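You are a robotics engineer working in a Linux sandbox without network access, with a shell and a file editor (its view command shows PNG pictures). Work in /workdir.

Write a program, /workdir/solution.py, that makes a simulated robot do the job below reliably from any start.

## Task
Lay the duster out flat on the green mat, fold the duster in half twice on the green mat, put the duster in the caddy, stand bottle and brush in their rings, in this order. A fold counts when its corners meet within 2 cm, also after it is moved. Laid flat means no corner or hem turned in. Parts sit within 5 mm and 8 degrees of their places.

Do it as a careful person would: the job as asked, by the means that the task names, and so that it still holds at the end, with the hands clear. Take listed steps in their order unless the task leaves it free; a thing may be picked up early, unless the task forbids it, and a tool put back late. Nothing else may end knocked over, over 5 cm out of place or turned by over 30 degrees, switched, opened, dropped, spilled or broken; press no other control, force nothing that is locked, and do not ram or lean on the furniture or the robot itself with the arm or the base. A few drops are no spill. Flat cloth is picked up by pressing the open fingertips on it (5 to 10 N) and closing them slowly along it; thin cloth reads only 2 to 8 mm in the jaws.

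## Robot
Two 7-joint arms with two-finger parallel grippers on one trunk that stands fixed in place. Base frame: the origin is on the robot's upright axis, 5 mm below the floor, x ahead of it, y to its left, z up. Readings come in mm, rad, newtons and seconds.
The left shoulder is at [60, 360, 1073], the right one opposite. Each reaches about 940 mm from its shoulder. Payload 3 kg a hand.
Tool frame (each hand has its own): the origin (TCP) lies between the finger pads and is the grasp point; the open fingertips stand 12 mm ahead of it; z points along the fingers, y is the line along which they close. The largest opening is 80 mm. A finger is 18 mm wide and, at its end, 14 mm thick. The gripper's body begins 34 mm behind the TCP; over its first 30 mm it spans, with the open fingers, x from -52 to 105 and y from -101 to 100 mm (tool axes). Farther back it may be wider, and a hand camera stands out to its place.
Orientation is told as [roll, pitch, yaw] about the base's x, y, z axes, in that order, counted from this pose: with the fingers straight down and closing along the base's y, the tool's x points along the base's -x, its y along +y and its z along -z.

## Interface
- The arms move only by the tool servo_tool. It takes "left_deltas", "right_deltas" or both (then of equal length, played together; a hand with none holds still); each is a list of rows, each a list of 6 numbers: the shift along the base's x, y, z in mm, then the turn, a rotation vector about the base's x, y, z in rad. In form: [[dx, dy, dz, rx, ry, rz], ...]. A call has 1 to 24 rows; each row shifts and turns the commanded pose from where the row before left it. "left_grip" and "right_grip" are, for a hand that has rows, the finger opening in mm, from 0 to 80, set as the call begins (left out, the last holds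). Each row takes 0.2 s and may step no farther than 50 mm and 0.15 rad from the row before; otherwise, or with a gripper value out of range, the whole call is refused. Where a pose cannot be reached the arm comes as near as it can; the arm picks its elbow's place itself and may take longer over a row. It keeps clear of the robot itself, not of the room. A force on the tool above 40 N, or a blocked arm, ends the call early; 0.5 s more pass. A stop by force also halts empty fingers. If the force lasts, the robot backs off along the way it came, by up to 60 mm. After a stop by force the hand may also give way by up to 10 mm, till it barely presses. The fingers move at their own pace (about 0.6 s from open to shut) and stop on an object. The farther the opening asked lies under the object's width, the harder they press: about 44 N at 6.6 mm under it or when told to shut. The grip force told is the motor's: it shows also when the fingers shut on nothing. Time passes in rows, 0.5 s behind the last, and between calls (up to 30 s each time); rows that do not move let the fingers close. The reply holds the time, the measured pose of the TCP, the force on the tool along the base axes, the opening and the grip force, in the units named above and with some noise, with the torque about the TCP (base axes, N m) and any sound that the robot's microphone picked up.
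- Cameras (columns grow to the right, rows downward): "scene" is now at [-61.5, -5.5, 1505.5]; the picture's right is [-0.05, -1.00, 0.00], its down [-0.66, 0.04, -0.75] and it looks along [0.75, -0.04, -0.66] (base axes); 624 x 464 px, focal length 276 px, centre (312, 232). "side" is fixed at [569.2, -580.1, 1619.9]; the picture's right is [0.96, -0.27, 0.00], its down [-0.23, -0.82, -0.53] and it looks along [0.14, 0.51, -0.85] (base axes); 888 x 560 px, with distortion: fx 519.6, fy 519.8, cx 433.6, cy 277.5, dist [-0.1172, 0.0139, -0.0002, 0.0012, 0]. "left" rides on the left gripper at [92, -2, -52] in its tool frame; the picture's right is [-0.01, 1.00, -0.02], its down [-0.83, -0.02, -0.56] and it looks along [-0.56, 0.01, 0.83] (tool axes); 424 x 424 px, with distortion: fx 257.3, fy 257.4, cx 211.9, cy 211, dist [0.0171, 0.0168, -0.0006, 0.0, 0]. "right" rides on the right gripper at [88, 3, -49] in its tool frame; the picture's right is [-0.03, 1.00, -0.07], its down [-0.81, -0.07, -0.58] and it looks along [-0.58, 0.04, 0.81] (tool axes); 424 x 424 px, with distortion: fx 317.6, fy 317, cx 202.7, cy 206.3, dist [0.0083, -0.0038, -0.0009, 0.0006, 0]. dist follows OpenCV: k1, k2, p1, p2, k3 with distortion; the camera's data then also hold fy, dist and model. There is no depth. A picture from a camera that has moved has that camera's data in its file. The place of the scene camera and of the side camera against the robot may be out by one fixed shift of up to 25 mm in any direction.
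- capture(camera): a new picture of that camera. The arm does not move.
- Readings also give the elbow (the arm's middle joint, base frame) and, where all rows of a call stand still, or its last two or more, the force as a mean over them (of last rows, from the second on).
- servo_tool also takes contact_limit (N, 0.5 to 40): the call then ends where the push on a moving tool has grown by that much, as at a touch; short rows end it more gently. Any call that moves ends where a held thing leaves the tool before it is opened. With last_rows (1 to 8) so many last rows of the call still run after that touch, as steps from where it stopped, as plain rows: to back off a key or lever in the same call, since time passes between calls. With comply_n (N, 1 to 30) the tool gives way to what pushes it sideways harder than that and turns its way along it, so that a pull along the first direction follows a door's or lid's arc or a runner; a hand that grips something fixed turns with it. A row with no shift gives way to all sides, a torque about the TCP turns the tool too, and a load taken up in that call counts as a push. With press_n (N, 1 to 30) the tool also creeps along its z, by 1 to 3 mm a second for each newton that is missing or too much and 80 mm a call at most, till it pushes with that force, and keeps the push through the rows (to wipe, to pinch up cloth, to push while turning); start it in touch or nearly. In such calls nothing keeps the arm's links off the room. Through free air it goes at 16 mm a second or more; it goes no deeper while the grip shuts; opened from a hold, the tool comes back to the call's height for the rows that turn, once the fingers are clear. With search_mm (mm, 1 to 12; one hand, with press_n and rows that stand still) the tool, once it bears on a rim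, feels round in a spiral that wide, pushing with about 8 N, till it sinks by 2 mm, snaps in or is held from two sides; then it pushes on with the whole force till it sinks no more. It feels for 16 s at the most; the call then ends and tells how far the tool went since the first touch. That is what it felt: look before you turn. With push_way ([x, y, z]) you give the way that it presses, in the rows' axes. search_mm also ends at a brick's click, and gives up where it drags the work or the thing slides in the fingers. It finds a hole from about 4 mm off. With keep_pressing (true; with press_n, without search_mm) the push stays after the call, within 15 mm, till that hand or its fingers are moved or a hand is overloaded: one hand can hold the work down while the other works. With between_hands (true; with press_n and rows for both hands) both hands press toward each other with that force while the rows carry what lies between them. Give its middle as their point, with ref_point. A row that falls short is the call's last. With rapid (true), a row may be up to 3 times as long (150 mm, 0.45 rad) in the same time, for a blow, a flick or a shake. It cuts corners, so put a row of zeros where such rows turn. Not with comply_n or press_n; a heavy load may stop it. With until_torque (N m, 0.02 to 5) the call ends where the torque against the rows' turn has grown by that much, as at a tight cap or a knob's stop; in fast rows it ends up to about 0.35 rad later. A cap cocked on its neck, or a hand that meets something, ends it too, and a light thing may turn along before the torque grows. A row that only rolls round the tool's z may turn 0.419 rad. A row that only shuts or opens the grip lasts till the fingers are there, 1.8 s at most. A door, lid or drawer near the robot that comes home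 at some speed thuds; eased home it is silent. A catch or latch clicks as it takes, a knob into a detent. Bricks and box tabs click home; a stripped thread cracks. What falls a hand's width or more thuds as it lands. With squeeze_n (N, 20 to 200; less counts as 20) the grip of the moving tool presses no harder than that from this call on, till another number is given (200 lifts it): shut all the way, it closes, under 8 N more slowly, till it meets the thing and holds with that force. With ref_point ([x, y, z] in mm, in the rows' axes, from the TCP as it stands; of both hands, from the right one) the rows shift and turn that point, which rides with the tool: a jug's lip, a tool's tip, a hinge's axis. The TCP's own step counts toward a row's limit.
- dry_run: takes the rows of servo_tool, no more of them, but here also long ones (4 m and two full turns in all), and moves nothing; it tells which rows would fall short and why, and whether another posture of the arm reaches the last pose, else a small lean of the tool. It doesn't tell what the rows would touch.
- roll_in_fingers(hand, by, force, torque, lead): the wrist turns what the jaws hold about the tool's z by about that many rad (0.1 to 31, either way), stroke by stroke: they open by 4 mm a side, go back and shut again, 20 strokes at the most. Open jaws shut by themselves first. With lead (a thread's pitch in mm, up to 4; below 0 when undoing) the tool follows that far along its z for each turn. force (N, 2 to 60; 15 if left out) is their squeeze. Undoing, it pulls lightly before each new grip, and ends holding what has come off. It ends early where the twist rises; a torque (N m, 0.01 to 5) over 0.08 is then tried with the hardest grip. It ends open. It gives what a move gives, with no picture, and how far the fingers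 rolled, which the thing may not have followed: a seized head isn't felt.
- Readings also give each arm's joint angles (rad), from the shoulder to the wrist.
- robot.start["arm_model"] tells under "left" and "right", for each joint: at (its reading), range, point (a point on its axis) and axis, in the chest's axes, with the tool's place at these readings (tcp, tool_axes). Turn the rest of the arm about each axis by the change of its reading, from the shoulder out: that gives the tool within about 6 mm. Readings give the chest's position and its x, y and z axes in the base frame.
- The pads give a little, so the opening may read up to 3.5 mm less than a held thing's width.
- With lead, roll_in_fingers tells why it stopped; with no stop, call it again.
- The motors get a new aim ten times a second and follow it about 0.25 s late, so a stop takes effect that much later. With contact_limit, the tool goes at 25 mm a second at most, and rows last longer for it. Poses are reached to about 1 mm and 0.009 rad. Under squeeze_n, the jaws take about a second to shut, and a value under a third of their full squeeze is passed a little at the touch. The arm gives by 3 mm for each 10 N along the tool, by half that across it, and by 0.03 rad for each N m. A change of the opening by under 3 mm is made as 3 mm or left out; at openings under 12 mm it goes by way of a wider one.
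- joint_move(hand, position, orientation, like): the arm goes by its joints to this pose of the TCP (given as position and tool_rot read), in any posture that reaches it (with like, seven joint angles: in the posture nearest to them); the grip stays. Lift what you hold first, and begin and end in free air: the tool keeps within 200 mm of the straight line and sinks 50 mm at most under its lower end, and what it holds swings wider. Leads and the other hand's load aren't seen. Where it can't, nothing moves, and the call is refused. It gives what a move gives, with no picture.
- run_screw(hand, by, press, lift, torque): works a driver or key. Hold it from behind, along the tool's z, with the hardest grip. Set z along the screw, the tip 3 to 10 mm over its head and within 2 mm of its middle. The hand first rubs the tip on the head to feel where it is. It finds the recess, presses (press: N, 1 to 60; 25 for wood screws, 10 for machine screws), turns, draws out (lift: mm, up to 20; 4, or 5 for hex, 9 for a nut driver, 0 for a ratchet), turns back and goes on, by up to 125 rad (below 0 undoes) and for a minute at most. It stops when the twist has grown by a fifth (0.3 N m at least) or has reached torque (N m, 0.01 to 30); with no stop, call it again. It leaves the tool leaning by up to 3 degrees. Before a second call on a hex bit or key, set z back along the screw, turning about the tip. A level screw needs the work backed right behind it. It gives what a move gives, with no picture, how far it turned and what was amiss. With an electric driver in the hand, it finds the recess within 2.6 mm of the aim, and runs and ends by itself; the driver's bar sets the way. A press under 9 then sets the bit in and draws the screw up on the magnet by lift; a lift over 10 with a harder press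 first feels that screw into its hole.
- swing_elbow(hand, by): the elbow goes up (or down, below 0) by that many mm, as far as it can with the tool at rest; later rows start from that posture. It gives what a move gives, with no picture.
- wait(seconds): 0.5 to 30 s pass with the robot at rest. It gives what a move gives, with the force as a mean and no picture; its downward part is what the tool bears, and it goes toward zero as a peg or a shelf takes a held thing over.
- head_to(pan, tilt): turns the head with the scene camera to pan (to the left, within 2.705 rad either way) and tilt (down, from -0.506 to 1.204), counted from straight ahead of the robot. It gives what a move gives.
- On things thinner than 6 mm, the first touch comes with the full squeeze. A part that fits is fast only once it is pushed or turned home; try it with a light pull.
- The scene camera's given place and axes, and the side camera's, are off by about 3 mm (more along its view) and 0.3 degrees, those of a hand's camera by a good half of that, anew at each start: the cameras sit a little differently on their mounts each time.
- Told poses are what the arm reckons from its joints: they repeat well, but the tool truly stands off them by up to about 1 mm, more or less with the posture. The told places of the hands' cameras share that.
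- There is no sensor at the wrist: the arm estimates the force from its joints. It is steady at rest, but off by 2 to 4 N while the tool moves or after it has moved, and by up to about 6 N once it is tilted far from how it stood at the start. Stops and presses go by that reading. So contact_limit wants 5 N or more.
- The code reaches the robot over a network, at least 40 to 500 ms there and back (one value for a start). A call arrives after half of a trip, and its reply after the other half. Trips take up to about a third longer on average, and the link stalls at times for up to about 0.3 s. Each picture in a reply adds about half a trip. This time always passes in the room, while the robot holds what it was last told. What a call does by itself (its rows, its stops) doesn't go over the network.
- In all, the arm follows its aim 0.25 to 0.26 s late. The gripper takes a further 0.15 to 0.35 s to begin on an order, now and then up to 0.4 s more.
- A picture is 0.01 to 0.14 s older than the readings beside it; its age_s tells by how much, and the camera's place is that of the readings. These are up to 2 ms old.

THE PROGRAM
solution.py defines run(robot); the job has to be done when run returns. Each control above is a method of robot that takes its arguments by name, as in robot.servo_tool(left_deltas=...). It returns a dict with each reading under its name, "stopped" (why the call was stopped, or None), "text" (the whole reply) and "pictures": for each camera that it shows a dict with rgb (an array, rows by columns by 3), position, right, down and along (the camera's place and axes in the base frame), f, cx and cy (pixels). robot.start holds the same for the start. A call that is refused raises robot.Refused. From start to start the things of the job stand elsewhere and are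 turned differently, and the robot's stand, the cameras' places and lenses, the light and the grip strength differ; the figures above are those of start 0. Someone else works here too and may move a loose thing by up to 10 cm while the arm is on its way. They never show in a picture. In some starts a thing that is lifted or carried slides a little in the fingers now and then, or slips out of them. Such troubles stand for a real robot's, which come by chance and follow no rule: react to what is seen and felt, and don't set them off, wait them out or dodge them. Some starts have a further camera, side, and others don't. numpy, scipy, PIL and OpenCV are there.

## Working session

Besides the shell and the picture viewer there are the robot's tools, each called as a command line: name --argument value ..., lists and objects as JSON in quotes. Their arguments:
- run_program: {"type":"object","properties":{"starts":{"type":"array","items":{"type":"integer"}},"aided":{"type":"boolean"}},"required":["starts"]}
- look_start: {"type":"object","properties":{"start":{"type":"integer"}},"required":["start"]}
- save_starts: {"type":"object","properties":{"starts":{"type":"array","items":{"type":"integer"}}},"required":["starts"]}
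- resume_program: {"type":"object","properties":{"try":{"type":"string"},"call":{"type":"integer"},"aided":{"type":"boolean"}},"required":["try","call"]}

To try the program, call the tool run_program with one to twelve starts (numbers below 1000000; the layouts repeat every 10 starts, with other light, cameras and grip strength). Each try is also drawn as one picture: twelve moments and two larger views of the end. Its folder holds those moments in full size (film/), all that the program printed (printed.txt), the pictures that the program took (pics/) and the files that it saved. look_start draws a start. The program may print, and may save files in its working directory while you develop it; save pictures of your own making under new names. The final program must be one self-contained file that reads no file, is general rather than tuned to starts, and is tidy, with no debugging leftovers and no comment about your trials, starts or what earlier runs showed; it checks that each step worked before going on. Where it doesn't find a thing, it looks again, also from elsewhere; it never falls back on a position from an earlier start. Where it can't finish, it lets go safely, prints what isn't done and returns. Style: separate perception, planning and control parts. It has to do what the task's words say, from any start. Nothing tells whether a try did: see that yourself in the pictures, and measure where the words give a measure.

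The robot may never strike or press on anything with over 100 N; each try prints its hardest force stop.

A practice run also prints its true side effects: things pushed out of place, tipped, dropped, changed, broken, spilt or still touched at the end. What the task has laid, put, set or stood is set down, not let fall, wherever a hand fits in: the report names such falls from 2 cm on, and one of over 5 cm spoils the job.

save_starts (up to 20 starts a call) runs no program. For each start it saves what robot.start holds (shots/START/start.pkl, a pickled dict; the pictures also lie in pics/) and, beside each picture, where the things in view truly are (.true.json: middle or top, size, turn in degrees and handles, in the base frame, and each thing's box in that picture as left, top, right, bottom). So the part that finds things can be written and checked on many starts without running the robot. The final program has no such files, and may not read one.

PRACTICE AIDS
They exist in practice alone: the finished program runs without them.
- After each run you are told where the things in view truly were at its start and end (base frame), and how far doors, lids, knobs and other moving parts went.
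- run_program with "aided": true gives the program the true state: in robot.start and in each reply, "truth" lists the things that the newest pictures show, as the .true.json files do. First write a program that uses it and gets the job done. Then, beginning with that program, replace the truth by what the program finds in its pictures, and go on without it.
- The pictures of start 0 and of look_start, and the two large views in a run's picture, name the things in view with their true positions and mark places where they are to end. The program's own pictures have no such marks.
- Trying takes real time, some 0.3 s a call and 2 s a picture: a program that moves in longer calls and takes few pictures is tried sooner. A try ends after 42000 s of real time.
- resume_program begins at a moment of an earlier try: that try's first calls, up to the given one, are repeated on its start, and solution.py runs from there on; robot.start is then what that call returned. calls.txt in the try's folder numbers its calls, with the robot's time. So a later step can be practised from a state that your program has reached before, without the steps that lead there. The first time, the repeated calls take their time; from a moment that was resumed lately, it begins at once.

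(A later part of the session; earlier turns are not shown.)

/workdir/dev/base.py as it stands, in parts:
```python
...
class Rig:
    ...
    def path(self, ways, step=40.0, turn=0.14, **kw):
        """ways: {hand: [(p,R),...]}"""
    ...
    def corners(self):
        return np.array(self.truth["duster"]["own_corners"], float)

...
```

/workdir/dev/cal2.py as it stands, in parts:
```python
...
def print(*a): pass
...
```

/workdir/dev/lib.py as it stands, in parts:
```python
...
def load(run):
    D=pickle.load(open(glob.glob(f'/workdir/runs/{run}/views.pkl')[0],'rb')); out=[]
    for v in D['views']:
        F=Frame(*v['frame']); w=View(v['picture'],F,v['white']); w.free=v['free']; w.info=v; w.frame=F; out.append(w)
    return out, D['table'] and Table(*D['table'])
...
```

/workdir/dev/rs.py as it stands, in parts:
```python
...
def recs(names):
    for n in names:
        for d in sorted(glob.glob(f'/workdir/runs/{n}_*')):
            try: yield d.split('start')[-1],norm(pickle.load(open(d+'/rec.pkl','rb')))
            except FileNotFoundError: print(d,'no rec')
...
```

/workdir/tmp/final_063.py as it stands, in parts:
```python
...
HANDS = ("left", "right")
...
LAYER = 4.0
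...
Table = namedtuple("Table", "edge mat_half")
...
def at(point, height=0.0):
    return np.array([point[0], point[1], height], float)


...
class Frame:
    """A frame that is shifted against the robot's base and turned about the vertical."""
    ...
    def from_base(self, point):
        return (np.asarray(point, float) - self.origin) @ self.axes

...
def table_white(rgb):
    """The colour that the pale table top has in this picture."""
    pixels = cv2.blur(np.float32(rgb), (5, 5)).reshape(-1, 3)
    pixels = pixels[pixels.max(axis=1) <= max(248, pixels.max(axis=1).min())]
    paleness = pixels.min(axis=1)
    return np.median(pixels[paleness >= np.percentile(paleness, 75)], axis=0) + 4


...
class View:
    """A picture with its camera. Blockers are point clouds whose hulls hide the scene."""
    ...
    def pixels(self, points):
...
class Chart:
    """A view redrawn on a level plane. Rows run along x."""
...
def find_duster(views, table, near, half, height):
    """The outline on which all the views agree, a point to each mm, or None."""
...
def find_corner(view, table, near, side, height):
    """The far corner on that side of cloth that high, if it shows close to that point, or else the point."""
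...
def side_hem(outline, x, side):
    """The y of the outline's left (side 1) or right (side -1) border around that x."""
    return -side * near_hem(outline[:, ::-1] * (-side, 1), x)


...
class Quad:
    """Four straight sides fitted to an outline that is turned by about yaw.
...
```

```bash
cd /workdir && cat > dev/mp.py <<'EOF'
import sys,glob,os
from PIL import Image,ImageDraw
d=glob.glob(f'/workdir/runs/{sys.argv[1]}')[0]+'/pics/'; a,b=int(sys.argv[2]),int(sys.argv[3]); s=int(sys.argv[4]) if len(sys.argv)>4 else 300
N=[n for n in sorted(os.listdir(d)) if n.endswith('.png') and 'scene' not in n and 'side' not in n and a<=int(n[:3])<=b]
c=1500//s; W=Image.new('RGB',(c*s,s*((len(N)+c-1)//c)))
for i,n in enumerate(N):
    m=Image.open(d+n).convert('RGB').resize((s,s)); ImageDraw.Draw(m).text((3,3),n[:-4],fill=(255,255,0)); W.paste(m,(s*(i%c),s*(i//c)))
W.save('/workdir/tmp/a.png'); print(len(N))
EOF
ls runs/063_start226/pics | grep png | sed 's/.png//' | tr '\n' ' '; python dev/mp.py 063_start226 130 310 250
```

```text
000_left 000_right 000_scene 000_side 005_scene 006_right 008_right 012_right 025_scene 026_left 029_left 033_scene 035_right 038_right 053_right 064_right 076_right 086_right 095_right 104_right 114_right 126_right 136_right 147_right 156_right 168_right 170_right 181_right 191_right 192_left 199_right 202_left 205_right 214_right 222_left 224_left 231_right 233_right 243_right 251_right 255_scene 257_left 259_scene 266_scene 272_left 275_scene 277_left 279_left 281_left 283_left 285_left 287_left 298_scene 300_left 302_left 304_left 306_left 309_scene 311_left 313_left 315_left 317_left 320_left 322_left 332_scene 334_left 336_left 338_left 340_left 30
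```

View /workdir/tmp/a.png

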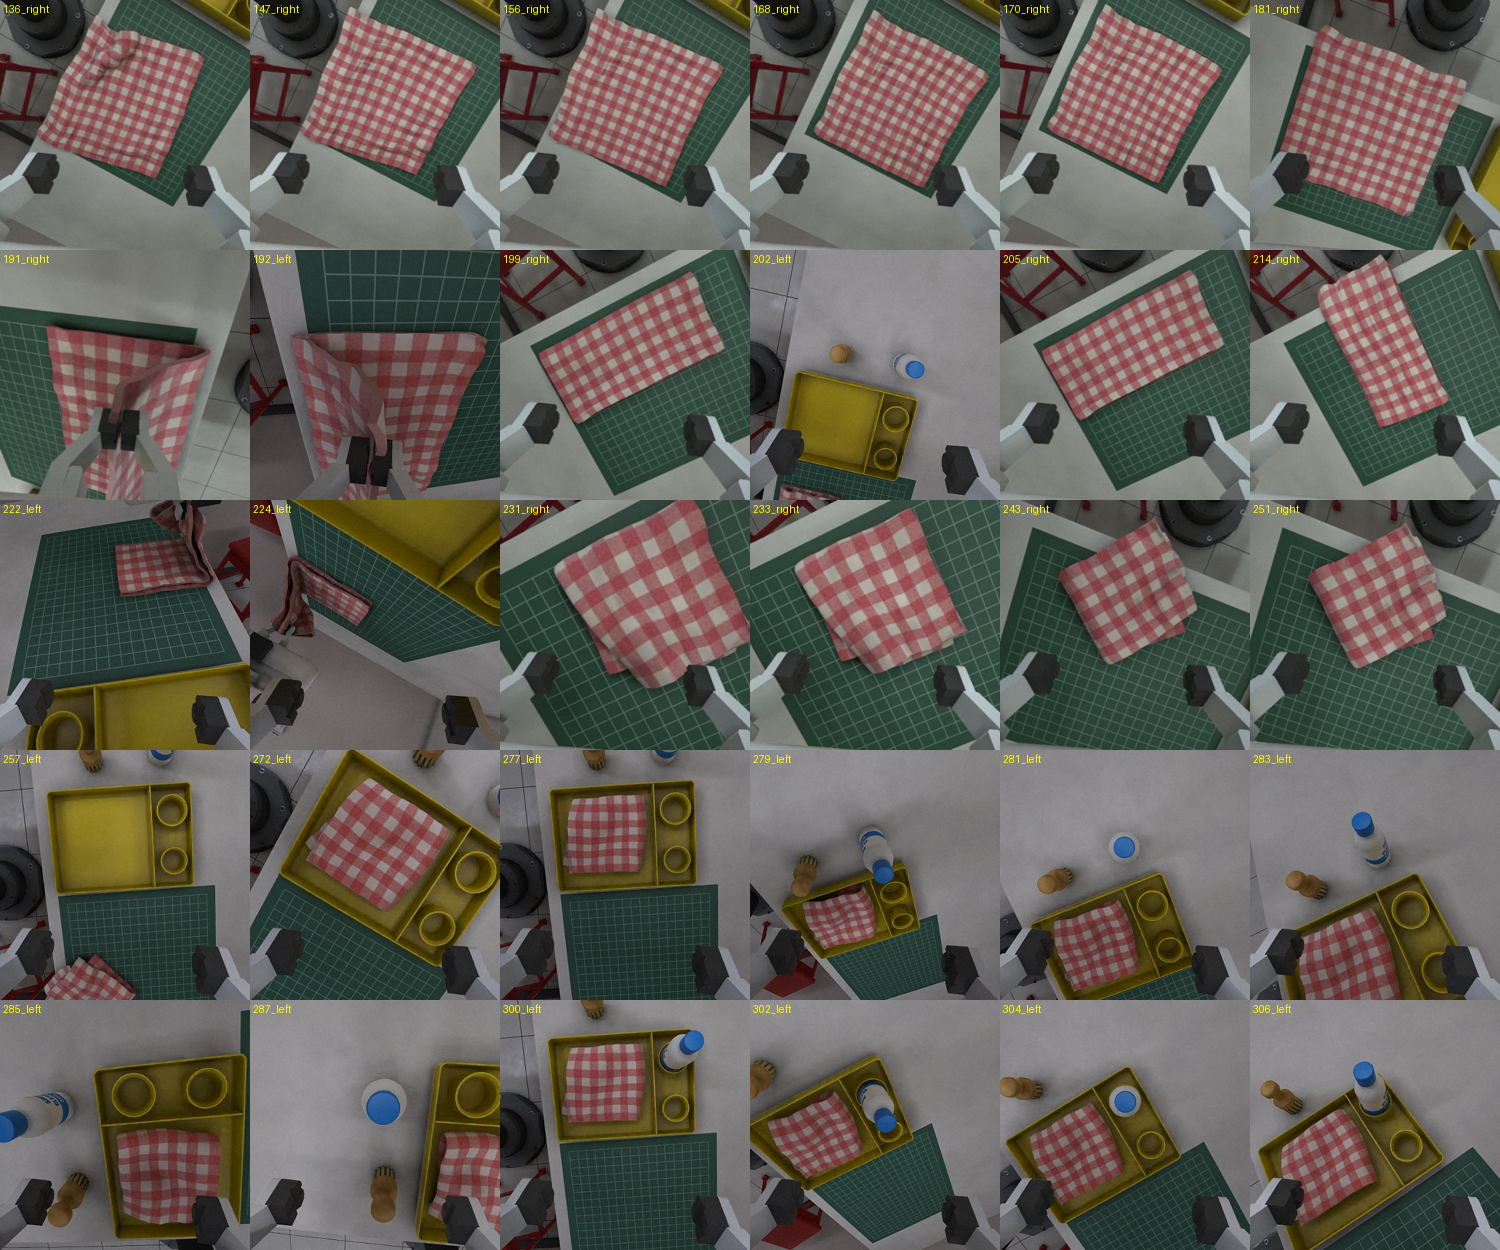

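```bash
cd /workdir && python dev/mp.py 063_start226 205 233 500; grep -n capture runs/063_start226/calls.txt | sed -n 20,36p | tr '\n' ';'; cat > solution.py <<'EOF'
def run(robot):
    r = robot.capture(camera="left")
    print([t["own_corners"] for t in r["truth"] if t["name"] == "duster"] if isinstance(r["truth"], list) else r["truth"], r["right_position"], r["right_gripper_width"])
EOF
```

```text
6
118:118 249.3 s capture;126:126 260.8 s capture;136:136 287.1 s capture;138:138 289.8 s capture;148:148 310.4 s capture;156:156 334.2 s capture;157:157 334.4 s capture;163:163 354.6 s capture;166:166 361.5 s capture;169:169 369.6 s capture;177:177 388.8 s capture;184:184 409.4 s capture;186:186 415.0 s capture;192:192 430.3 s capture;194:194 431.5 s capture;203:203 451.4 s capture;211:211 464.4 s capture;
```

View /workdir/tmp/a.png

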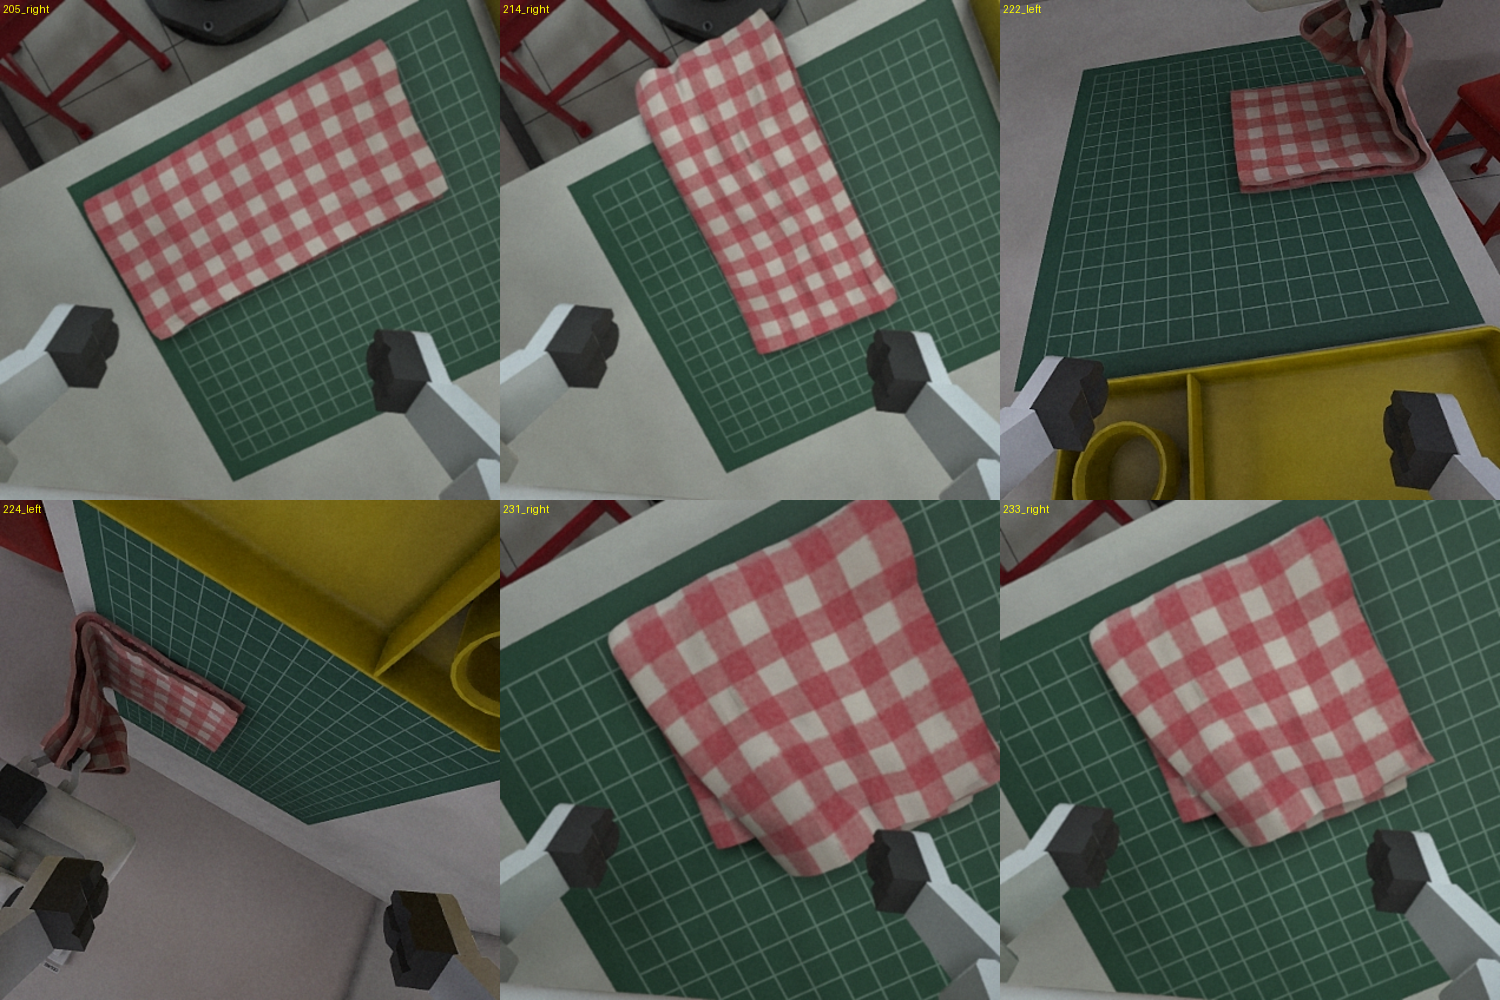

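```bash
cd /workdir && cp tmp/final_059.py solution.py; cat runs/063_start226/pics/224_left.json; cat runs/063_start226/pics/222_left.json; cat > tmp/c2.py <<'EOF'
import sys,json,os,glob; sys.path[:0]=['/workdir/tmp']
from final_063 import *
from PIL import Image
np.set_printoptions(precision=1,suppress=True,linewidth=200)
MAT={0:(772,-140,745,-85),1:(754,8,742,-80),2:(766,-156,745,-94),3:(666,-400,747,-98),4:(748,-194,739,-96),5:(770,-208,736,-89),6:(775,-153,731,-90),7:(762,-110,740,-84),8:(752,-72,742,-85),9:(719,-251,749,-100)}
def pic(p):
    j=json.load(open(p[:-3]+'json')); j=j.get('camera',j) if isinstance(j.get('camera'),dict) else j
    j['rgb']=np.array(Image.open(p).convert('RGB')); return j
ims=[]
for d in sorted(glob.glob('runs/059*')+glob.glob('runs/063*')):
    m=MAT[int(d[-1])]; F=Frame(m[:3],np.radians(m[3]+90)); N=sorted(glob.glob(d+'/pics/*.png'))
    L=[n for n in N if 'left' in n]; white=table_white(pic(L[1])['rgb'])
    k=[i for i in range(len(N)-3) if ['left' in n for n in N[i:i+4]]==[0,1,1,0] and 'right' in N[i] and 'right' in N[i+3]][0]
    table=Table(-210.,np.array([180.,210.]))
    Wr=table_white(pic([n for n in N if 'right' in n][2])['rgb'])
    q=Quad(find_duster([View(pic(N[k]),F,Wr)],table,np.array([-80,-35.]),270.,8.),np.pi/2)
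    y=side_hem(q.outline,-192,1)-58; e=np.array([-13.5,y+.5*(y-q.centre[1])+58])
    S,Lo=(View(pic(n),F,white) for n in N[k+1:k+3])
    print(d[-3:],'steep',find_corner(S,table,e,1.,8.)-e,'low',find_corner(Lo,table,e,1.,4.)-e,'eye',S.eye-at(e),Lo.eye-at(e),'far x',q.corners[:,0].max().round())
    if '063' in d:
        for V,h in ((S,8.),(Lo,4.)):
            ch=Chart(V,e,50.,0.,cell=.4); px=np.float32(V.pixels(np.dstack([ch.grid,0*ch.grid[...,0]]))); im=np.uint8((cv2.remap(V.rgb,px,None,1)/white*220).clip(0,255))
            for p,c in ((e,(0,0,255)),(find_corner(V,table,e,1.,h),(0,255,255))): cv2.circle(im,tuple(int(v) for v in ((p-ch.corner)/.4)[::-1]),3,c,-1)
            ims.append(im[::-1,::-1])
A=np.array(ims).reshape(2,5,2,250,250,3); Image.fromarray(A.transpose(0,2,3,1,4,5).reshape(1000,1250,3)).save('tmp/a.png')
EOF
python tmp/c2.py
```

```text
{"position": [759.3, 221.1, 897.8], "right": [0.8595, 0.2399, -0.4514], "down": [0.5083, -0.3074, 0.8045], "along": [0.0541, -0.9208, -0.3861], "f": 311.8, "cx": 209.5, "cy": 203.0, "fy": 312.6, "dist": [-0.0331, 0.0083, -0.0, -0.001, 0], "model": "radial", "age_s": 0.041}{"position": [759.4, 129.6, 1008.8], "right": [-0.989, 0.117, -0.0908], "down": [0.1476, 0.8326, -0.5337], "along": [0.0131, -0.5412, -0.8407], "f": 311.8, "cx": 209.5, "cy": 203.0, "fy": 312.6, "dist": [-0.0331, 0.0083, -0.0, -0.001, 0], "model": "radial", "age_s": 0.024}210 steep [ 15.6 -14. ] low [  4.5 -15. ] eye [  7.8 219.9 276. ] [  7.7 312.1 166.5] far x 84.0
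211 steep [  7.7 -13. ] low [-4.5 -8.5] eye [  1.7 187.4 235.9] [  1.9 267.  141. ] far x 88.0
212 steep [ 1.5 -2. ] low [-4.5 -4. ] eye [  2.7 216.6 269.2] [  3.3 306.1 160.4] far x 83.0
213 steep [-2.5 -7. ] low [-8.5  3. ] eye [  3.2 230.5 289. ] [  4.8 326.2 172.6] far x 81.0
214 steep [  1.5 -12. ] low [  0.  -16.5] eye [  4.2 205.1 257.2] [  4.8 291.3 154.1] far x 84.0
215 steep [ 4.9 -8.5] low [-1.  -8.5] eye [  3.  225.9 283.4] [  0.9 317.9 168.3] far x 102.0
216 steep [ 6.3 -6.5] low [-4. -6.] eye [  2.3 188.2 235.3] [  2.9 266.6 141.2] far x 83.0
217 steep [-4. -4.] low [-9.  0.] eye [  0.1 222.5 278. ] [  0.2 316.1 164.5] far x 86.0
218 steep [-7.  -2.5] low [-11.   0.] eye [  1.6 222.5 279.3] [  1.6 315.3 166.4] far x 110.0
219 steep [0.9 1.5] low [-6.5  4. ] eye [ -0.7 198.  246.8] [  0.6 279.8 149.8] far x 88.0
220 steep [-4.   0.5] low [-5.5  6.5] eye [  2.7 222.7 275.8] [  3.  315.1 164.4] far x 80.0
221 steep [ 1.5 -9. ] low [-4.5 -8. ] eye [  2.7 186.  232.5] [  2.8 262.9 139.4] far x 85.0
222 steep [ -0.5 -16.5] low [ -3.  -16.5] eye [  3.6 224.1 283.7] [  5.6 318.3 170.7] far x 86.0
223 steep [ 1.3 -8. ] low [-6.  -8.5] eye [-19.7 198.1 223.2] [  1.  264.2 139. ] far x 84.0
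224 steep [-2.5 -7. ] low [-8.5  4. ] eye [  2.8 224.1 281.6] [  4.4 317.9 166.6] far x 80.0
225 steep [ 8.2 -1.5] low [6.4 0.5] eye [  3.4 196.4 244.9] [  5.2 278.1 145.9] far x 86.0
226 steep [ 3.3 -5.5] low [-0.1 -4.5] eye [ -2.1 224.  277.8] [ -2.2 315.5 166.8] far x 89.0
227 steep [ 4.3 -8.5] low [-3.5 -4.5] eye [ -0.8 206.  256. ] [  0.3 289.7 153.1] far x 90.0
228 steep [ 2.5 -9. ] low [ -2.5 -11.5] eye [  4.8 188.6 234.2] [  5.3 266.  140.4] far x 85.0
229 steep [-2.5  1. ] low [-9.  1.] eye [  2.9 236.2 296.3] [ -1.6 334.1 176.3] far x 84.0
```

View /workdir/tmp/a.png

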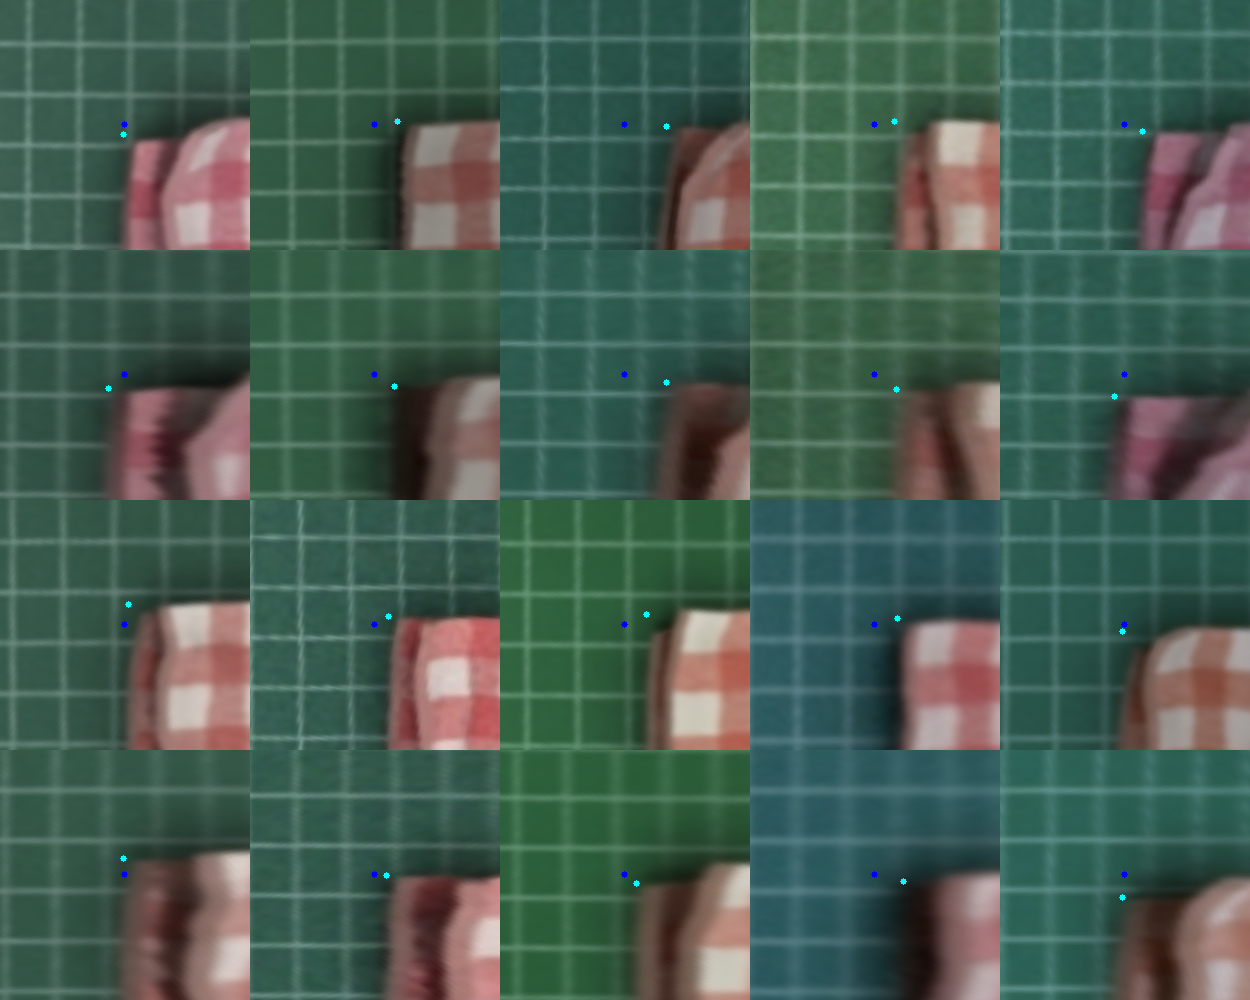

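```bash
cd /workdir && sed -n 176,194p runs/063_start226/calls.txt | tr '\n' ';'; cat > solution.py <<'EOF'
def run(robot):
    def tell(tag):
        r = robot.capture(camera="left")
        print(tag, [t["own_corners"] for t in r["truth"] if t["name"] == "duster"], r["right_position"], r["right_gripper_width"], r["right_ft_force"])
    tell("laid"); robot.capture(camera="right")
    robot.servo_tool(right_deltas=[[0.0]*6]*2, right_grip=40); tell("open"); robot.capture(camera="right")
    for k in range(3):
        robot.servo_tool(right_deltas=[[0,0,11.7,0,0,0]]*2); tell("up")
    robot.capture(camera="right")
EOF
```

```text
176 388.7 s servo_tool;177 388.8 s capture;178 395.1 s servo_tool;179 397.8 s servo_tool;180 399.3 s servo_tool;181 401.1 s servo_tool;182 405.3 s servo_tool;183 409.3 s servo_tool;184 409.4 s capture;185 414.9 s servo_tool;186 415.0 s capture;187 418.6 s servo_tool;188 420.1 s servo_tool;189 421.9 s servo_tool;190 425.8 s servo_tool;191 430.2 s servo_tool;192 430.3 s capture;193 431.4 s servo_tool;194 431.5 s capture;
```

resume_program --try "063_start226" --call 187 --aided true

```text
start 226: the program crashed; ended at 419 s after 1 calls; force stops 0; side effects: wj duster is still touched; picture: runs/064_start226/film.png
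truly, at the start (base frame, mm): duster middle [766.0, -407.0, 751.0], its own corners [[746.0, -419.0, 734.0], [843.0, -494.0, 734.0], [769.0, -278.0, 735.0], [605.0, -402.0, 736.0]], 34% lying open; green mat top [775.0, -153.0, 731.0], turned -90.0 degrees; caddy top [710.0, 172.0, 735.0], turned -90.0 degrees; caddy middle [750.0, 172.0, 751.0], turned -90.0 degrees; shelf cleaner bottle middle [845.0, 347.0, 802.0], turned -115.0 degrees; round shelf brush middle [703.0, 339.0, 779.0], turned -67.0 degrees
truly, at the end (base frame, mm): duster middle [696.0, -169.0, 746.0], its own corners [[777.0, -105.0, 782.0], [761.0, -99.0, 743.0], [762.0, -100.0, 736.0], [761.0, -96.0, 780.0]], 24% lying open; green mat top [775.0, -153.0, 731.0], turned -90.0 degrees; caddy top [710.0, 172.0, 735.0], turned -90.0 degrees; caddy middle [750.0, 172.0, 751.0], turned -90.0 degrees; shelf cleaner bottle middle [845.0, 347.0, 802.0], turned -115.0 degrees; round shelf brush middle [703.0, 339.0, 779.0], turned -67.0 degrees
Traceback (most recent call last):
  File "solution.py", line 5, in run
    tell("laid"); robot.capture(camera="right")
    ~~~~^^^^^^^^
  File "solution.py", line 4, in tell
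    print(tag, [t["own_corners"] for t in r["truth"] if t["name"] == "duster"], r["right_position"], r["right_gripper_width"], r["right_ft_force"])
                                                                                ~^^^^^^^^^^^^^^^^^^
KeyError: 'right_position'
```

```bash
cd /workdir && cp tmp/final_059.py solution.py; python dev/mp.py 064_start226 1 999 375
```

```text
1
```

View /workdir/tmp/a.png

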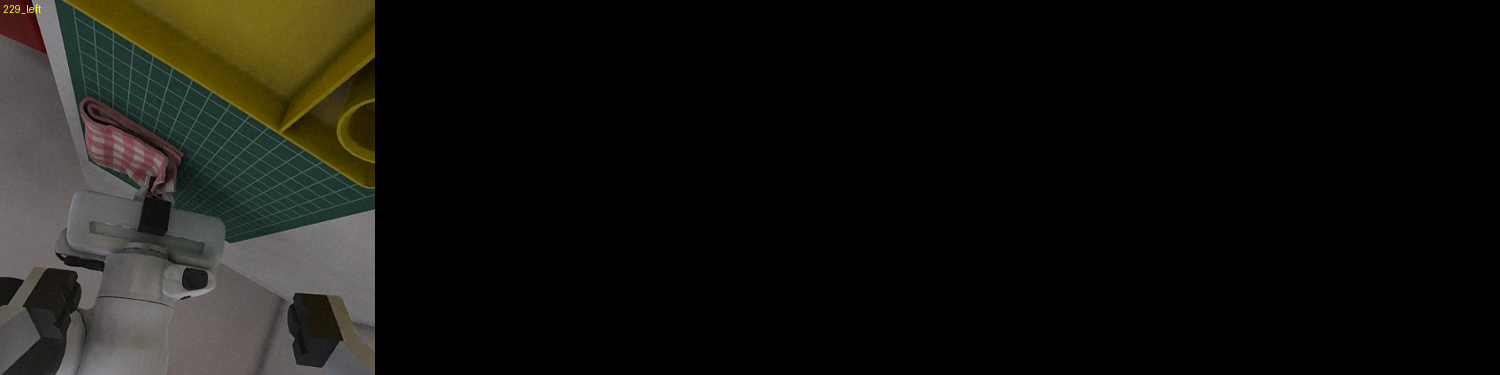

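```bash
cd /workdir && cat > solution.py <<'EOF'
def run(robot):
    print(robot.start["right_position"], robot.start["right_gripper_width"])
    def tell(tag):
        r = robot.capture(camera="left")
        print(tag, [t["own_corners"] for t in r["truth"] if t["name"] == "duster"])
    tell("laid"); robot.capture(camera="right")
    robot.servo_tool(right_deltas=[[0.0]*6]*2, right_grip=40); tell("open"); robot.capture(camera="right")
    for k in range(3):
        robot.servo_tool(right_deltas=[[0,0,11.7,0,0,0]]*2); tell("up")
    robot.capture(camera="right")
EOF
```

```text
(no output)
```

resume_program --try "063_start226" --call 187 --aided true

```text
start 226: the program ran to its end; ended at 425 s after 12 calls; force stops 0; side effects: wj duster is still touched; picture: runs/065_start226/film.png
truly, at the start (base frame, mm): duster middle [766.0, -407.0, 751.0], its own corners [[746.0, -419.0, 734.0], [843.0, -494.0, 734.0], [769.0, -278.0, 735.0], [605.0, -402.0, 736.0]], 34% lying open; green mat top [775.0, -153.0, 731.0], turned -90.0 degrees; caddy top [710.0, 172.0, 735.0], turned -90.0 degrees; caddy middle [750.0, 172.0, 751.0], turned -90.0 degrees; shelf cleaner bottle middle [845.0, 347.0, 802.0], turned -115.0 degrees; round shelf brush middle [703.0, 339.0, 779.0], turned -67.0 degrees
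truly, at the end (base frame, mm): duster middle [711.0, -168.0, 759.0], its own corners [[795.0, -106.0, 830.0], [761.0, -99.0, 744.0], [762.0, -100.0, 736.0], [777.0, -90.0, 818.0]], 24% lying open; green mat top [775.0, -153.0, 731.0], turned -90.0 degrees; caddy top [710.0, 172.0, 735.0], turned -90.0 degrees; caddy middle [750.0, 172.0, 751.0], turned -90.0 degrees; shelf cleaner bottle middle [845.0, 347.0, 802.0], turned -115.0 degrees; round shelf brush middle [703.0, 339.0, 779.0], turned -67.0 degrees
[752.5, -152.5, 773.2] 4.9
laid [[[776.0, -105.0, 782.0], [761.0, -99.0, 743.0], [762.0, -100.0, 736.0], [761.0, -96.0, 780.0]]]
open [[[793.0, -105.0, 760.0], [761.0, -99.0, 741.0], [762.0, -100.0, 735.0], [776.0, -95.0, 757.0]]]
up [[[789.0, -104.0, 778.0], [761.0, -99.0, 744.0], [762.0, -100.0, 735.0], [770.0, -92.0, 773.0]]]
up [[[793.0, -106.0, 801.0], [761.0, -99.0, 744.0], [762.0, -100.0, 736.0], [774.0, -92.0, 792.0]]]
up [[[795.0, -106.0, 830.0], [761.0, -99.0, 744.0], [762.0, -100.0, 736.0], [777.0, -90.0, 818.0]]]
```

```bash
cd /workdir && cp tmp/final_059.py solution.py; python dev/mp.py 065_start226 1 999 375; python dev/rs.py 057 062 | sed -n '/^fold2/,/^stow/p' | cut -c1-150
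```

```text
8
fold2
180 r z40 d1.9 s-0.2 w5.3 err+1 yaw-0.02 miss -2,-4 held +14,+57,-11 -12,+52,+12 t-x +19,+59 | +9,+6 +4,+6 +3,+2 =11/18
181 r z42 d1.7 s-0.2 w5.3 err-1 yaw-0.02 miss -2,-4 held +16,+57,+0 -14,+53,+14 t-x +29,+58 | +6,+4 +5,+5 +1,+4 =7/20
182 r z42 d1.9 s-0.2 w5.2 err-3 yaw-0.03 miss -9,-12 held +13,+57,+1 -5,+52,+18 t-x +25,+59 | +4,+0 +3,+9 +1,+6 =10/19
183 r z42 d1.9 s-0.2 w4.8 err-3 yaw-0.01 miss -5,+6 held +18,+56,+4 +10,+58,+15 t-x +31,+60 | +7,-7 +14,+6 +2,+10 =18/20
184 r z41 d1.9 s-0.2 w5.2 err-3 yaw-0.00 miss -12,+2 held +21,+54,+6 +9,+59,+19 t-x +35,+59 | +7,-2 +8,+5 +6,+7 =10/20
185 r z43 d1.9 s-0.2 w13.6 err-2 yaw-0.00 miss -8,+4 held +20,+52,+3 +10,+51,+15 t-x +33,+54 | +10,-2 +11,+1 +4,-0 =11/20
186 r z44 d1.9 s-0.2 w5.1 err-1 yaw-0.01 miss -8,-12 held +21,+53,+6 +13,+56,+15 t-x +39,+55 | +8,-1 +18,+5 +13,+5 =18/23
187 r z42 d1.9 s-0.2 w13.9 err+1 yaw+0.01 miss -12,+2 held +18,+51,+7 +10,+52,+18 t-x +31,+51 | +9,-1 +8,-6 +3,-0 =9/19
188 -
189 r z43 d1.9 s-0.2 w5.2 err-2 yaw-0.02 miss -2,-4 held +20,+60,-11 +3,+64,+6 t-x +24,+60 | +0,-1 +7,+7 -1,+9 =11/19
188 r z42 d1.9 s-0.2 w5.3 err-3 yaw-0.00 miss -6,-6 held +16,+59,+2 +12,+59,+7 t-x +25,+61 | +7,+7 +7,+9 +2,+10 =12/21
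190 r z41 d1.9 s-0.2 w5.1 err+2 yaw+0.01 miss -10,-1 held +16,+55,-3 +13,+45,+16 t-x +22,+58 | +15,-1 +2,+7 +4,+2 =16/20
191 r z42 d1.7 s-0.2 w5.3 err+1 yaw-0.03 miss -5,-14 held +15,+57,-4 -16,+57,+11 t-x +25,+57 | +11,+7 +8,+10 +8,+8 =13/21
192 r z43 d1.9 s-0.2 w5.1 err-0 yaw-0.04 miss -7,-14 held +15,+58,-3 +11,+51,+4 t-x +22,+60 | +6,+2 +7,+13 +5,+3 =14/19
193 r z42 d1.9 s-0.2 w5.0 err+2 yaw-0.02 miss -1,-6 held +14,+55,-12 -12,+56,+13 t-x +20,+56 | +10,+2 +9,+9 +11,+7 =13/22
194 r z41 d1.9 s-0.2 w4.8 err-4 yaw-0.01 miss -2,-4 held +13,+60,-3 +6,+50,+11 t-x +21,+63 | +8,+7 +8,+16 +9,+7 =18/22
195 r z42 d1.9 s-0.2 w6.1 err-1 yaw-0.02 miss -6,-4 held +16,+56,-1 +15,+52,+6 t-x +25,+58 | +6,+6 +8,+11 +6,+9 =14/21
196 r z42 d1.9 s-0.2 w5.4 err-2 yaw+0.01 miss -12,-2 held +21,+56,+4 -7,+50,+23 t-x +34,+61 | +7,+7 +15,+13 +12,+9 =20/23
197 r z43 d1.9 s-0.2 w4.8 err-3 yaw-0.01 miss -12,-6 held +21,+55,+2 -17,+50,+23 t-x +34,+60 | +12,+8 +13,+13 +10,+10 =18/22
199 r z41 d1.9 s-0.2 w5.2 err-1 yaw-0.02 miss -1,+4 held +12,+57,-9 -14,+52,+14 t-x +18,+59 | +5,+6 +5,+9 +2,+7 =10/20
mean [7.7 2.5 8.4 7.7 5.3 6. ] sd [3.1 4.2 4.1 4.7 4.1 3.3]
stow
```

View /workdir/tmp/a.png

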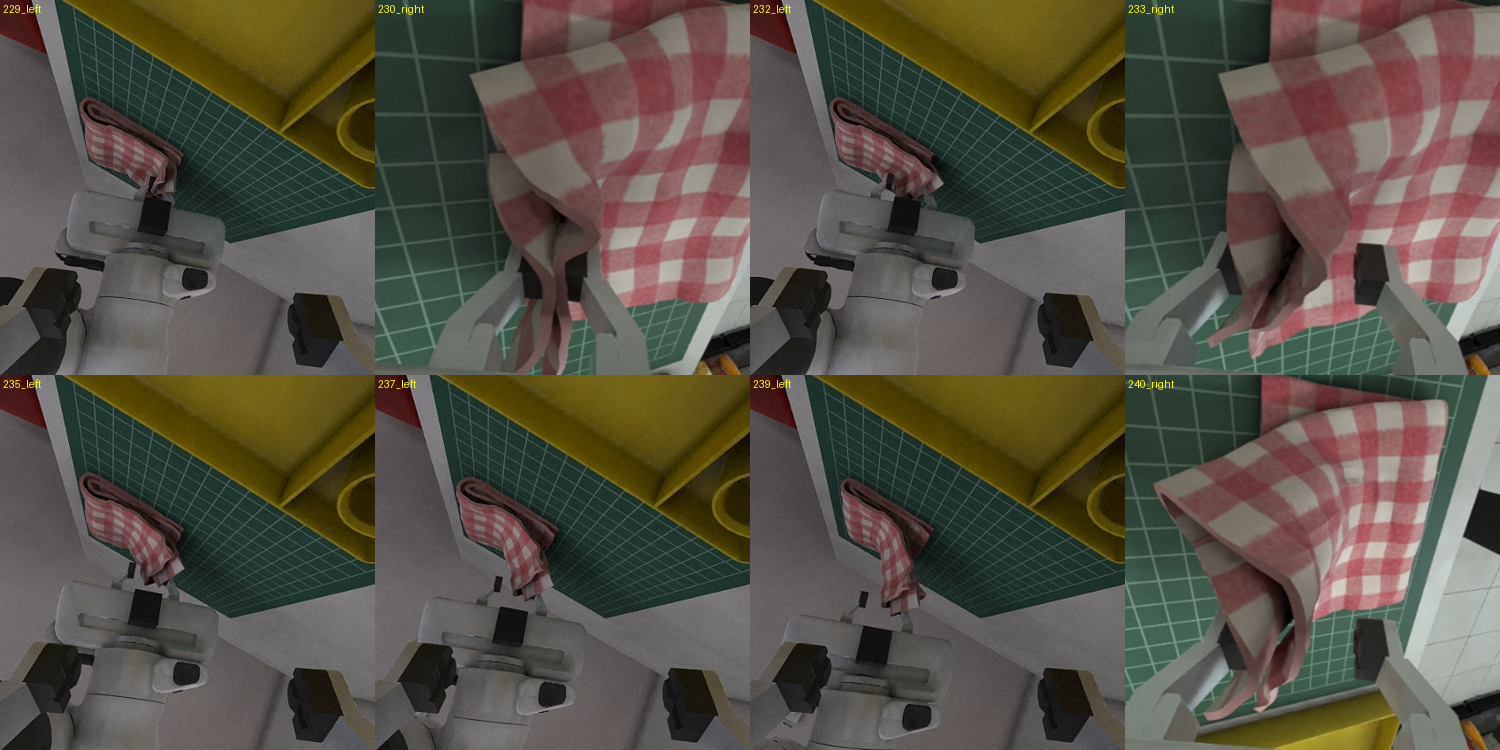

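```bash
cd /workdir && cat > tmp/y1.py <<'EOF'
import sys; sys.path[:0]=['/workdir/dev','/workdir/tmp']
from final_063 import *
from rs import *
def mk(v):
    F=Frame(*v['frame']); V=View(v['picture'],F,v['white']); V.free=v['free']; return V,F
T=[];O=[]
for run in ['053','056','057','062']+sys.argv[1:]:
  for s,r in recs([run]):
    if 'fold1' not in r or s=='171': continue
    W=pickle.load(open(f'/workdir/runs/{run}_start{s}/views.pkl','rb')); v=W['views'][r['scoop1']['view']-1]; V,F=mk(v); table=Table(*W['table'])
    C=F.from_base(np.array(v['truth']['duster']['own_corners'])); C=C[[int((C[:,:2]@d).argmax()) for d in ((-1,-1),(1,-1),(1,1),(-1,1))]]
    hm=lambda k:np.mean([r[k]['pose'][h][0][1] for h in HANDS]); n=lambda C:C[[0,3],1].mean(); f=lambda C:C[[1,2],1].mean()
    o=find_duster([V],table,C[:,:2].mean(0),280.,LAYER)
    sh=lambda x:np.mean([side_hem(o,table.edge+x,k) for k in (1,-1)])
    M=r['miss1']; seen=np.mean([M['seen'][h][1] for h in HANDS])
    row=[n(C)-hm('scoop1'),n(r['scoop1']['C'])-n(C),n(r['release1']['C'])-hm('release1')-n(r['scoop1']['C'])+hm('scoop1'),n(r['fold1']['C'])-n(r['release1']['C']),f(M['C'])-seen,f(r['fold1']['C'])-f(M['C']),seen-hm('miss1'),n(r['fold1']['C'])-hm('release1'),n(r['fold1']['C'])-f(r['fold1']['C'])]
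    T.append(row); O.append([sh(x)-hm('scoop1') for x in (-12,5,45,70,100,150)]+[hm('release1')-hm('miss1')])
    print(s,np.array(row),np.array(O[-1]))
T=np.array(T);O=np.array(O); print('pre, scoop, carry, fall, farerr, fardrag, miss, t-y, gap'); print(T.mean(0),T.std(0)); np.savez('/workdir/tmp/y1.npz',T=T,O=O)
need=O[:,-1]-T[:,-1]
for name,X in (('miss',T[:,[6]]),('miss+45',np.c_[T[:,6],O[:,2]]),('miss+70',np.c_[T[:,6],O[:,3]]),('all',np.c_[T[:,6],O[:,[0,2,3,4,5]]]),('miss+truepre',T[:,[6,0]]),('truemiss',(T[:,6]+T[:,4])[:,None]),('true both',np.c_[T[:,6]+T[:,4],T[:,0]])):
    X=np.c_[np.ones(len(X)),X]; c=np.linalg.lstsq(X,need,rcond=None)[0]; print(name,c.round(2).tolist(),round((X@c-need).std(),2))
EOF
python tmp/y1.py
```

```text
160 [ 0.5  1.2 -0.3 -1.6  0.4 -1.3 -1.3 -0.  -4.9] [ 0.1  0.1 -0.8 -0.3 -0.8 -1.8 -7.1]
161 [ -1.4  -1.   -1.4  -0.1   0.2   0.6   2.2  -3.9 -11.4] [ 0.6  0.6 -1.9 -1.4 -0.9 -1.6 -4.6]
162 [ 3.7 -3.5 -1.   0.6 -1.5 -0.4  2.  -0.2 -5.2] [-0.4 -0.4 -2.4 -2.9 -3.9 -5.4 -4.8]
163 [ -1.7   0.1  -0.7   1.6   5.3   0.1  -0.9  -0.8 -11.7] [-0.3 -0.3  2.2  3.2  3.7  2.7 -6.4]
164 [ 3.4 -0.2  0.2 -0.5 -0.1 -0.2 18.8  2.8 -7.5] [0.5 0.5 1.5 1.4 3.5 3.5 8.2]
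165 [ 0.9 -2.5  0.4  1.   1.   0.5  3.7 -0.1 -8.5] [ 0.1  0.1  1.1  1.6  1.6  1.1 -3.2]
166 [-0.9 -1.  -2.2  3.  -0.2  1.   3.1 -1.1 -8. ] [-0.6 -0.6 -1.6 -1.6 -0.6 -1.1 -3. ]
167 [ 1.   1.8  0.3 -0.1  0.4  0.3  3.8  2.9 -4.7] [ 0.3  0.3  0.2 -0.6 -0.1 -1.6 -3.1]
168 [ 3.2  0.1 -3.1  2.5  0.8  0.4  5.   2.8 -6.4] [-0.4 -0.4 -0.9 -1.4 -0.4 -1.9 -3. ]
169 [-0.2  0.6 -0.6 -0.3  0.8  0.   5.8 -0.5 -8.6] [-0.6 -0.6  0.4  0.4 -0.1 -0.1 -1.4]
170 [-2.   0.3 -1.2  0.7 -0.5 -0.1  3.  -2.3 -7.6] [ 0.1  0.1  0.1  0.6  0.6 -0.9 -3. ]
172 [ 0.8 -1.6 -1.1  2.7 -1.3 -0.3  7.   0.7 -5.2] [ 0.4  0.4  0.4  1.5  2.9  3.4 -0.4]
174 [ 0.6 -0.  -2.2  0.6 -0.7 -0.3  0.1 -1.  -5.8] [ 0.5  0.3  0.8  0.8  0.9  0.3 -5.7]
175 [ 2.8 -0.9 -0.5  3.1  2.1 -0.  -2.3  4.5 -2.5] [ 0.3  0.3  1.3  0.3 -0.2 -0.9 -7.3]
176 [ 3.   1.5 -0.5  1.  -0.1  0.   3.2  5.  -1.5] [-0.5 -0.3  2.2  1.7  1.7  1.  -3.4]
177 [-1.6 -0.9 -0.7 -0.1 -1.1  0.4  1.1 -3.3 -8.7] [ 0.2  0.2 -0.8 -1.3 -1.3 -2.3 -5.1]
178 [ 1.3 -1.1 -1.3  1.6  0.9  0.3  2.8  0.4 -7.1] [ 0.4  0.4 -1.1 -1.6 -1.1 -2.5 -3.6]
179 [ 0.7 -1.6 -1.6  1.9  1.4  0.2  7.3 -0.5 -9.5] [-0.4 -0.4 -0.9  0.1  1.1  1.2 -0. ]
203 [-1.1  0.9 -0.5  1.1 -0.2  0.1 -1.5  0.3 -4.5] [-0.2 -0.2 -0.7 -0.2  0.3  0.8 -6.5]
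180 [-0.1  1.5 -0.6 -1.6  0.9 -0.1  1.9 -0.9 -7.9] [ 0.9  0.9 -0.1 -0.6 -0.6 -1.2 -4.3]
181 [ 2.1  1.4 -0.9 -0.4  0.4 -0.5  3.   2.2 -4.1] [-0.  -0.  -2.5 -2.5 -2.6 -3.  -3.3]
182 [ 3.9 -0.8 -2.2  0.9  1.  -0.2  5.2  1.8 -5.9] [ 0.3  0.2 -1.3 -1.8 -0.4 -2.3 -1.8]
183 [-0.4 -0.4 -0.2  1.9  2.3  0.1 -0.7  0.8 -7.6] [ 0.   0.   0.5  0.6  2.   1.  -6.7]
184 [ 2.2 -1.1 -1.5  2.7  3.  -0.3  4.6  2.3 -6.8] [-0.6 -0.6 -1.6 -2.  -1.1 -1.6 -1.9]
185 [ -1.1  -1.4  -1.9   2.5   2.6  -0.5   7.3  -1.9 -11.5] [-0.6 -0.6 -1.2 -1.1  0.9  0.9 -0.2]
186 [ 2.2 -1.  -1.9  2.   0.5  1.   6.1  1.3 -7.5] [-0.2 -0.2 -1.8 -1.2 -0.8 -2.2 -1.3]
187 [-0.9 -1.8 -2.4  3.7  0.5  0.2  8.4 -1.4 -9.9] [-0.5 -0.5 -2.5 -2.2 -0.5 -1.5  0.6]
189 [ 3.6  2.6 -0.5 -1.2  1.1 -0.4 -2.2  4.5 -1.7] [ 0.2  0.2  0.7  0.2  0.2 -1.3 -7.6]
188 [ 0.9  0.5 -2.2  3.1 -0.1  0.3  3.6  2.4 -5.8] [ 0.5  0.5 -1.  -1.5 -0.6 -2.  -4.4]
190 [ -2.9  -0.8  -1.9   1.7   0.9   0.7   1.9  -3.9 -13.2] [-0.3 -0.3 -1.8 -1.3  0.2 -0.3 -5.8]
191 [-0.9 -0.2 -1.2  1.5  0.3  0.1  1.6 -0.8 -8.8] [-0.2 -0.2 -1.6 -1.7 -1.7 -1.7 -6. ]
192 [ 0.8 -2.1  0.6 -0.3 -1.  -0.8  1.6 -1.1 -6.1] [ 0.8  0.8  1.5  1.3  1.8 -2.7 -5.3]
193 [ -4.6   0.8  -1.    0.3   1.   -1.2  -3.7  -4.5 -10. ] [ 0.5  0.5  0.   1.5  1.5  0.  -9.4]
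194 [ 4.1 -1.2 -1.9  0.7  1.3 -1.5  5.8  1.7 -5.8] [-0.  -0.  -1.5 -2.  -1.  -2.5 -2. ]
195 [ 2.2 -0.9 -1.5  1.9  2.4 -0.5  3.4  1.8 -7.6] [ 0.6  0.6 -0.9 -0.9 -0.4 -0.9 -4.1]
196 [ 1.8  0.6 -1.6  0.6  0.6  0.5  0.6  1.3 -6.5] [-0.2 -0.2 -1.7 -2.2 -1.5 -2.2 -6. ]
197 [-0.2  0.7 -0.7  0.4  1.4 -0.1  5.1  0.2 -8.8] [-0.2 -0.2 -1.3 -1.7 -1.1 -1.7 -2.6]
199 [-0.  -0.1 -0.8  0.5  1.1 -0.2 -7.  -0.4 -5.9] [ -0.2  -0.2   0.1   0.3   1.1  -1.7 -11.5]
pre, scoop, carry, fall, farerr, fardrag, miss, t-y, gap
[ 0.7 -0.3 -1.1  1.   0.7 -0.1  2.9  0.3 -7.1] [2.  1.3 0.8 1.3 1.3 0.6 4.2 2.3 2.6]
miss [0.69, 0.89] 2.48
miss+45 [0.53, 0.88, -0.41] 2.43
miss+70 [0.71, 0.89, 0.05] 2.48
all [0.34, 0.82, -0.36, -2.69, 1.56, 0.66, 0.07] 1.94
miss+truepre [0.95, 1.04, -1.02] 1.5
truemiss [-0.01, 0.9] 2.32
true both [0.17, 1.04, -0.99] 1.31
```

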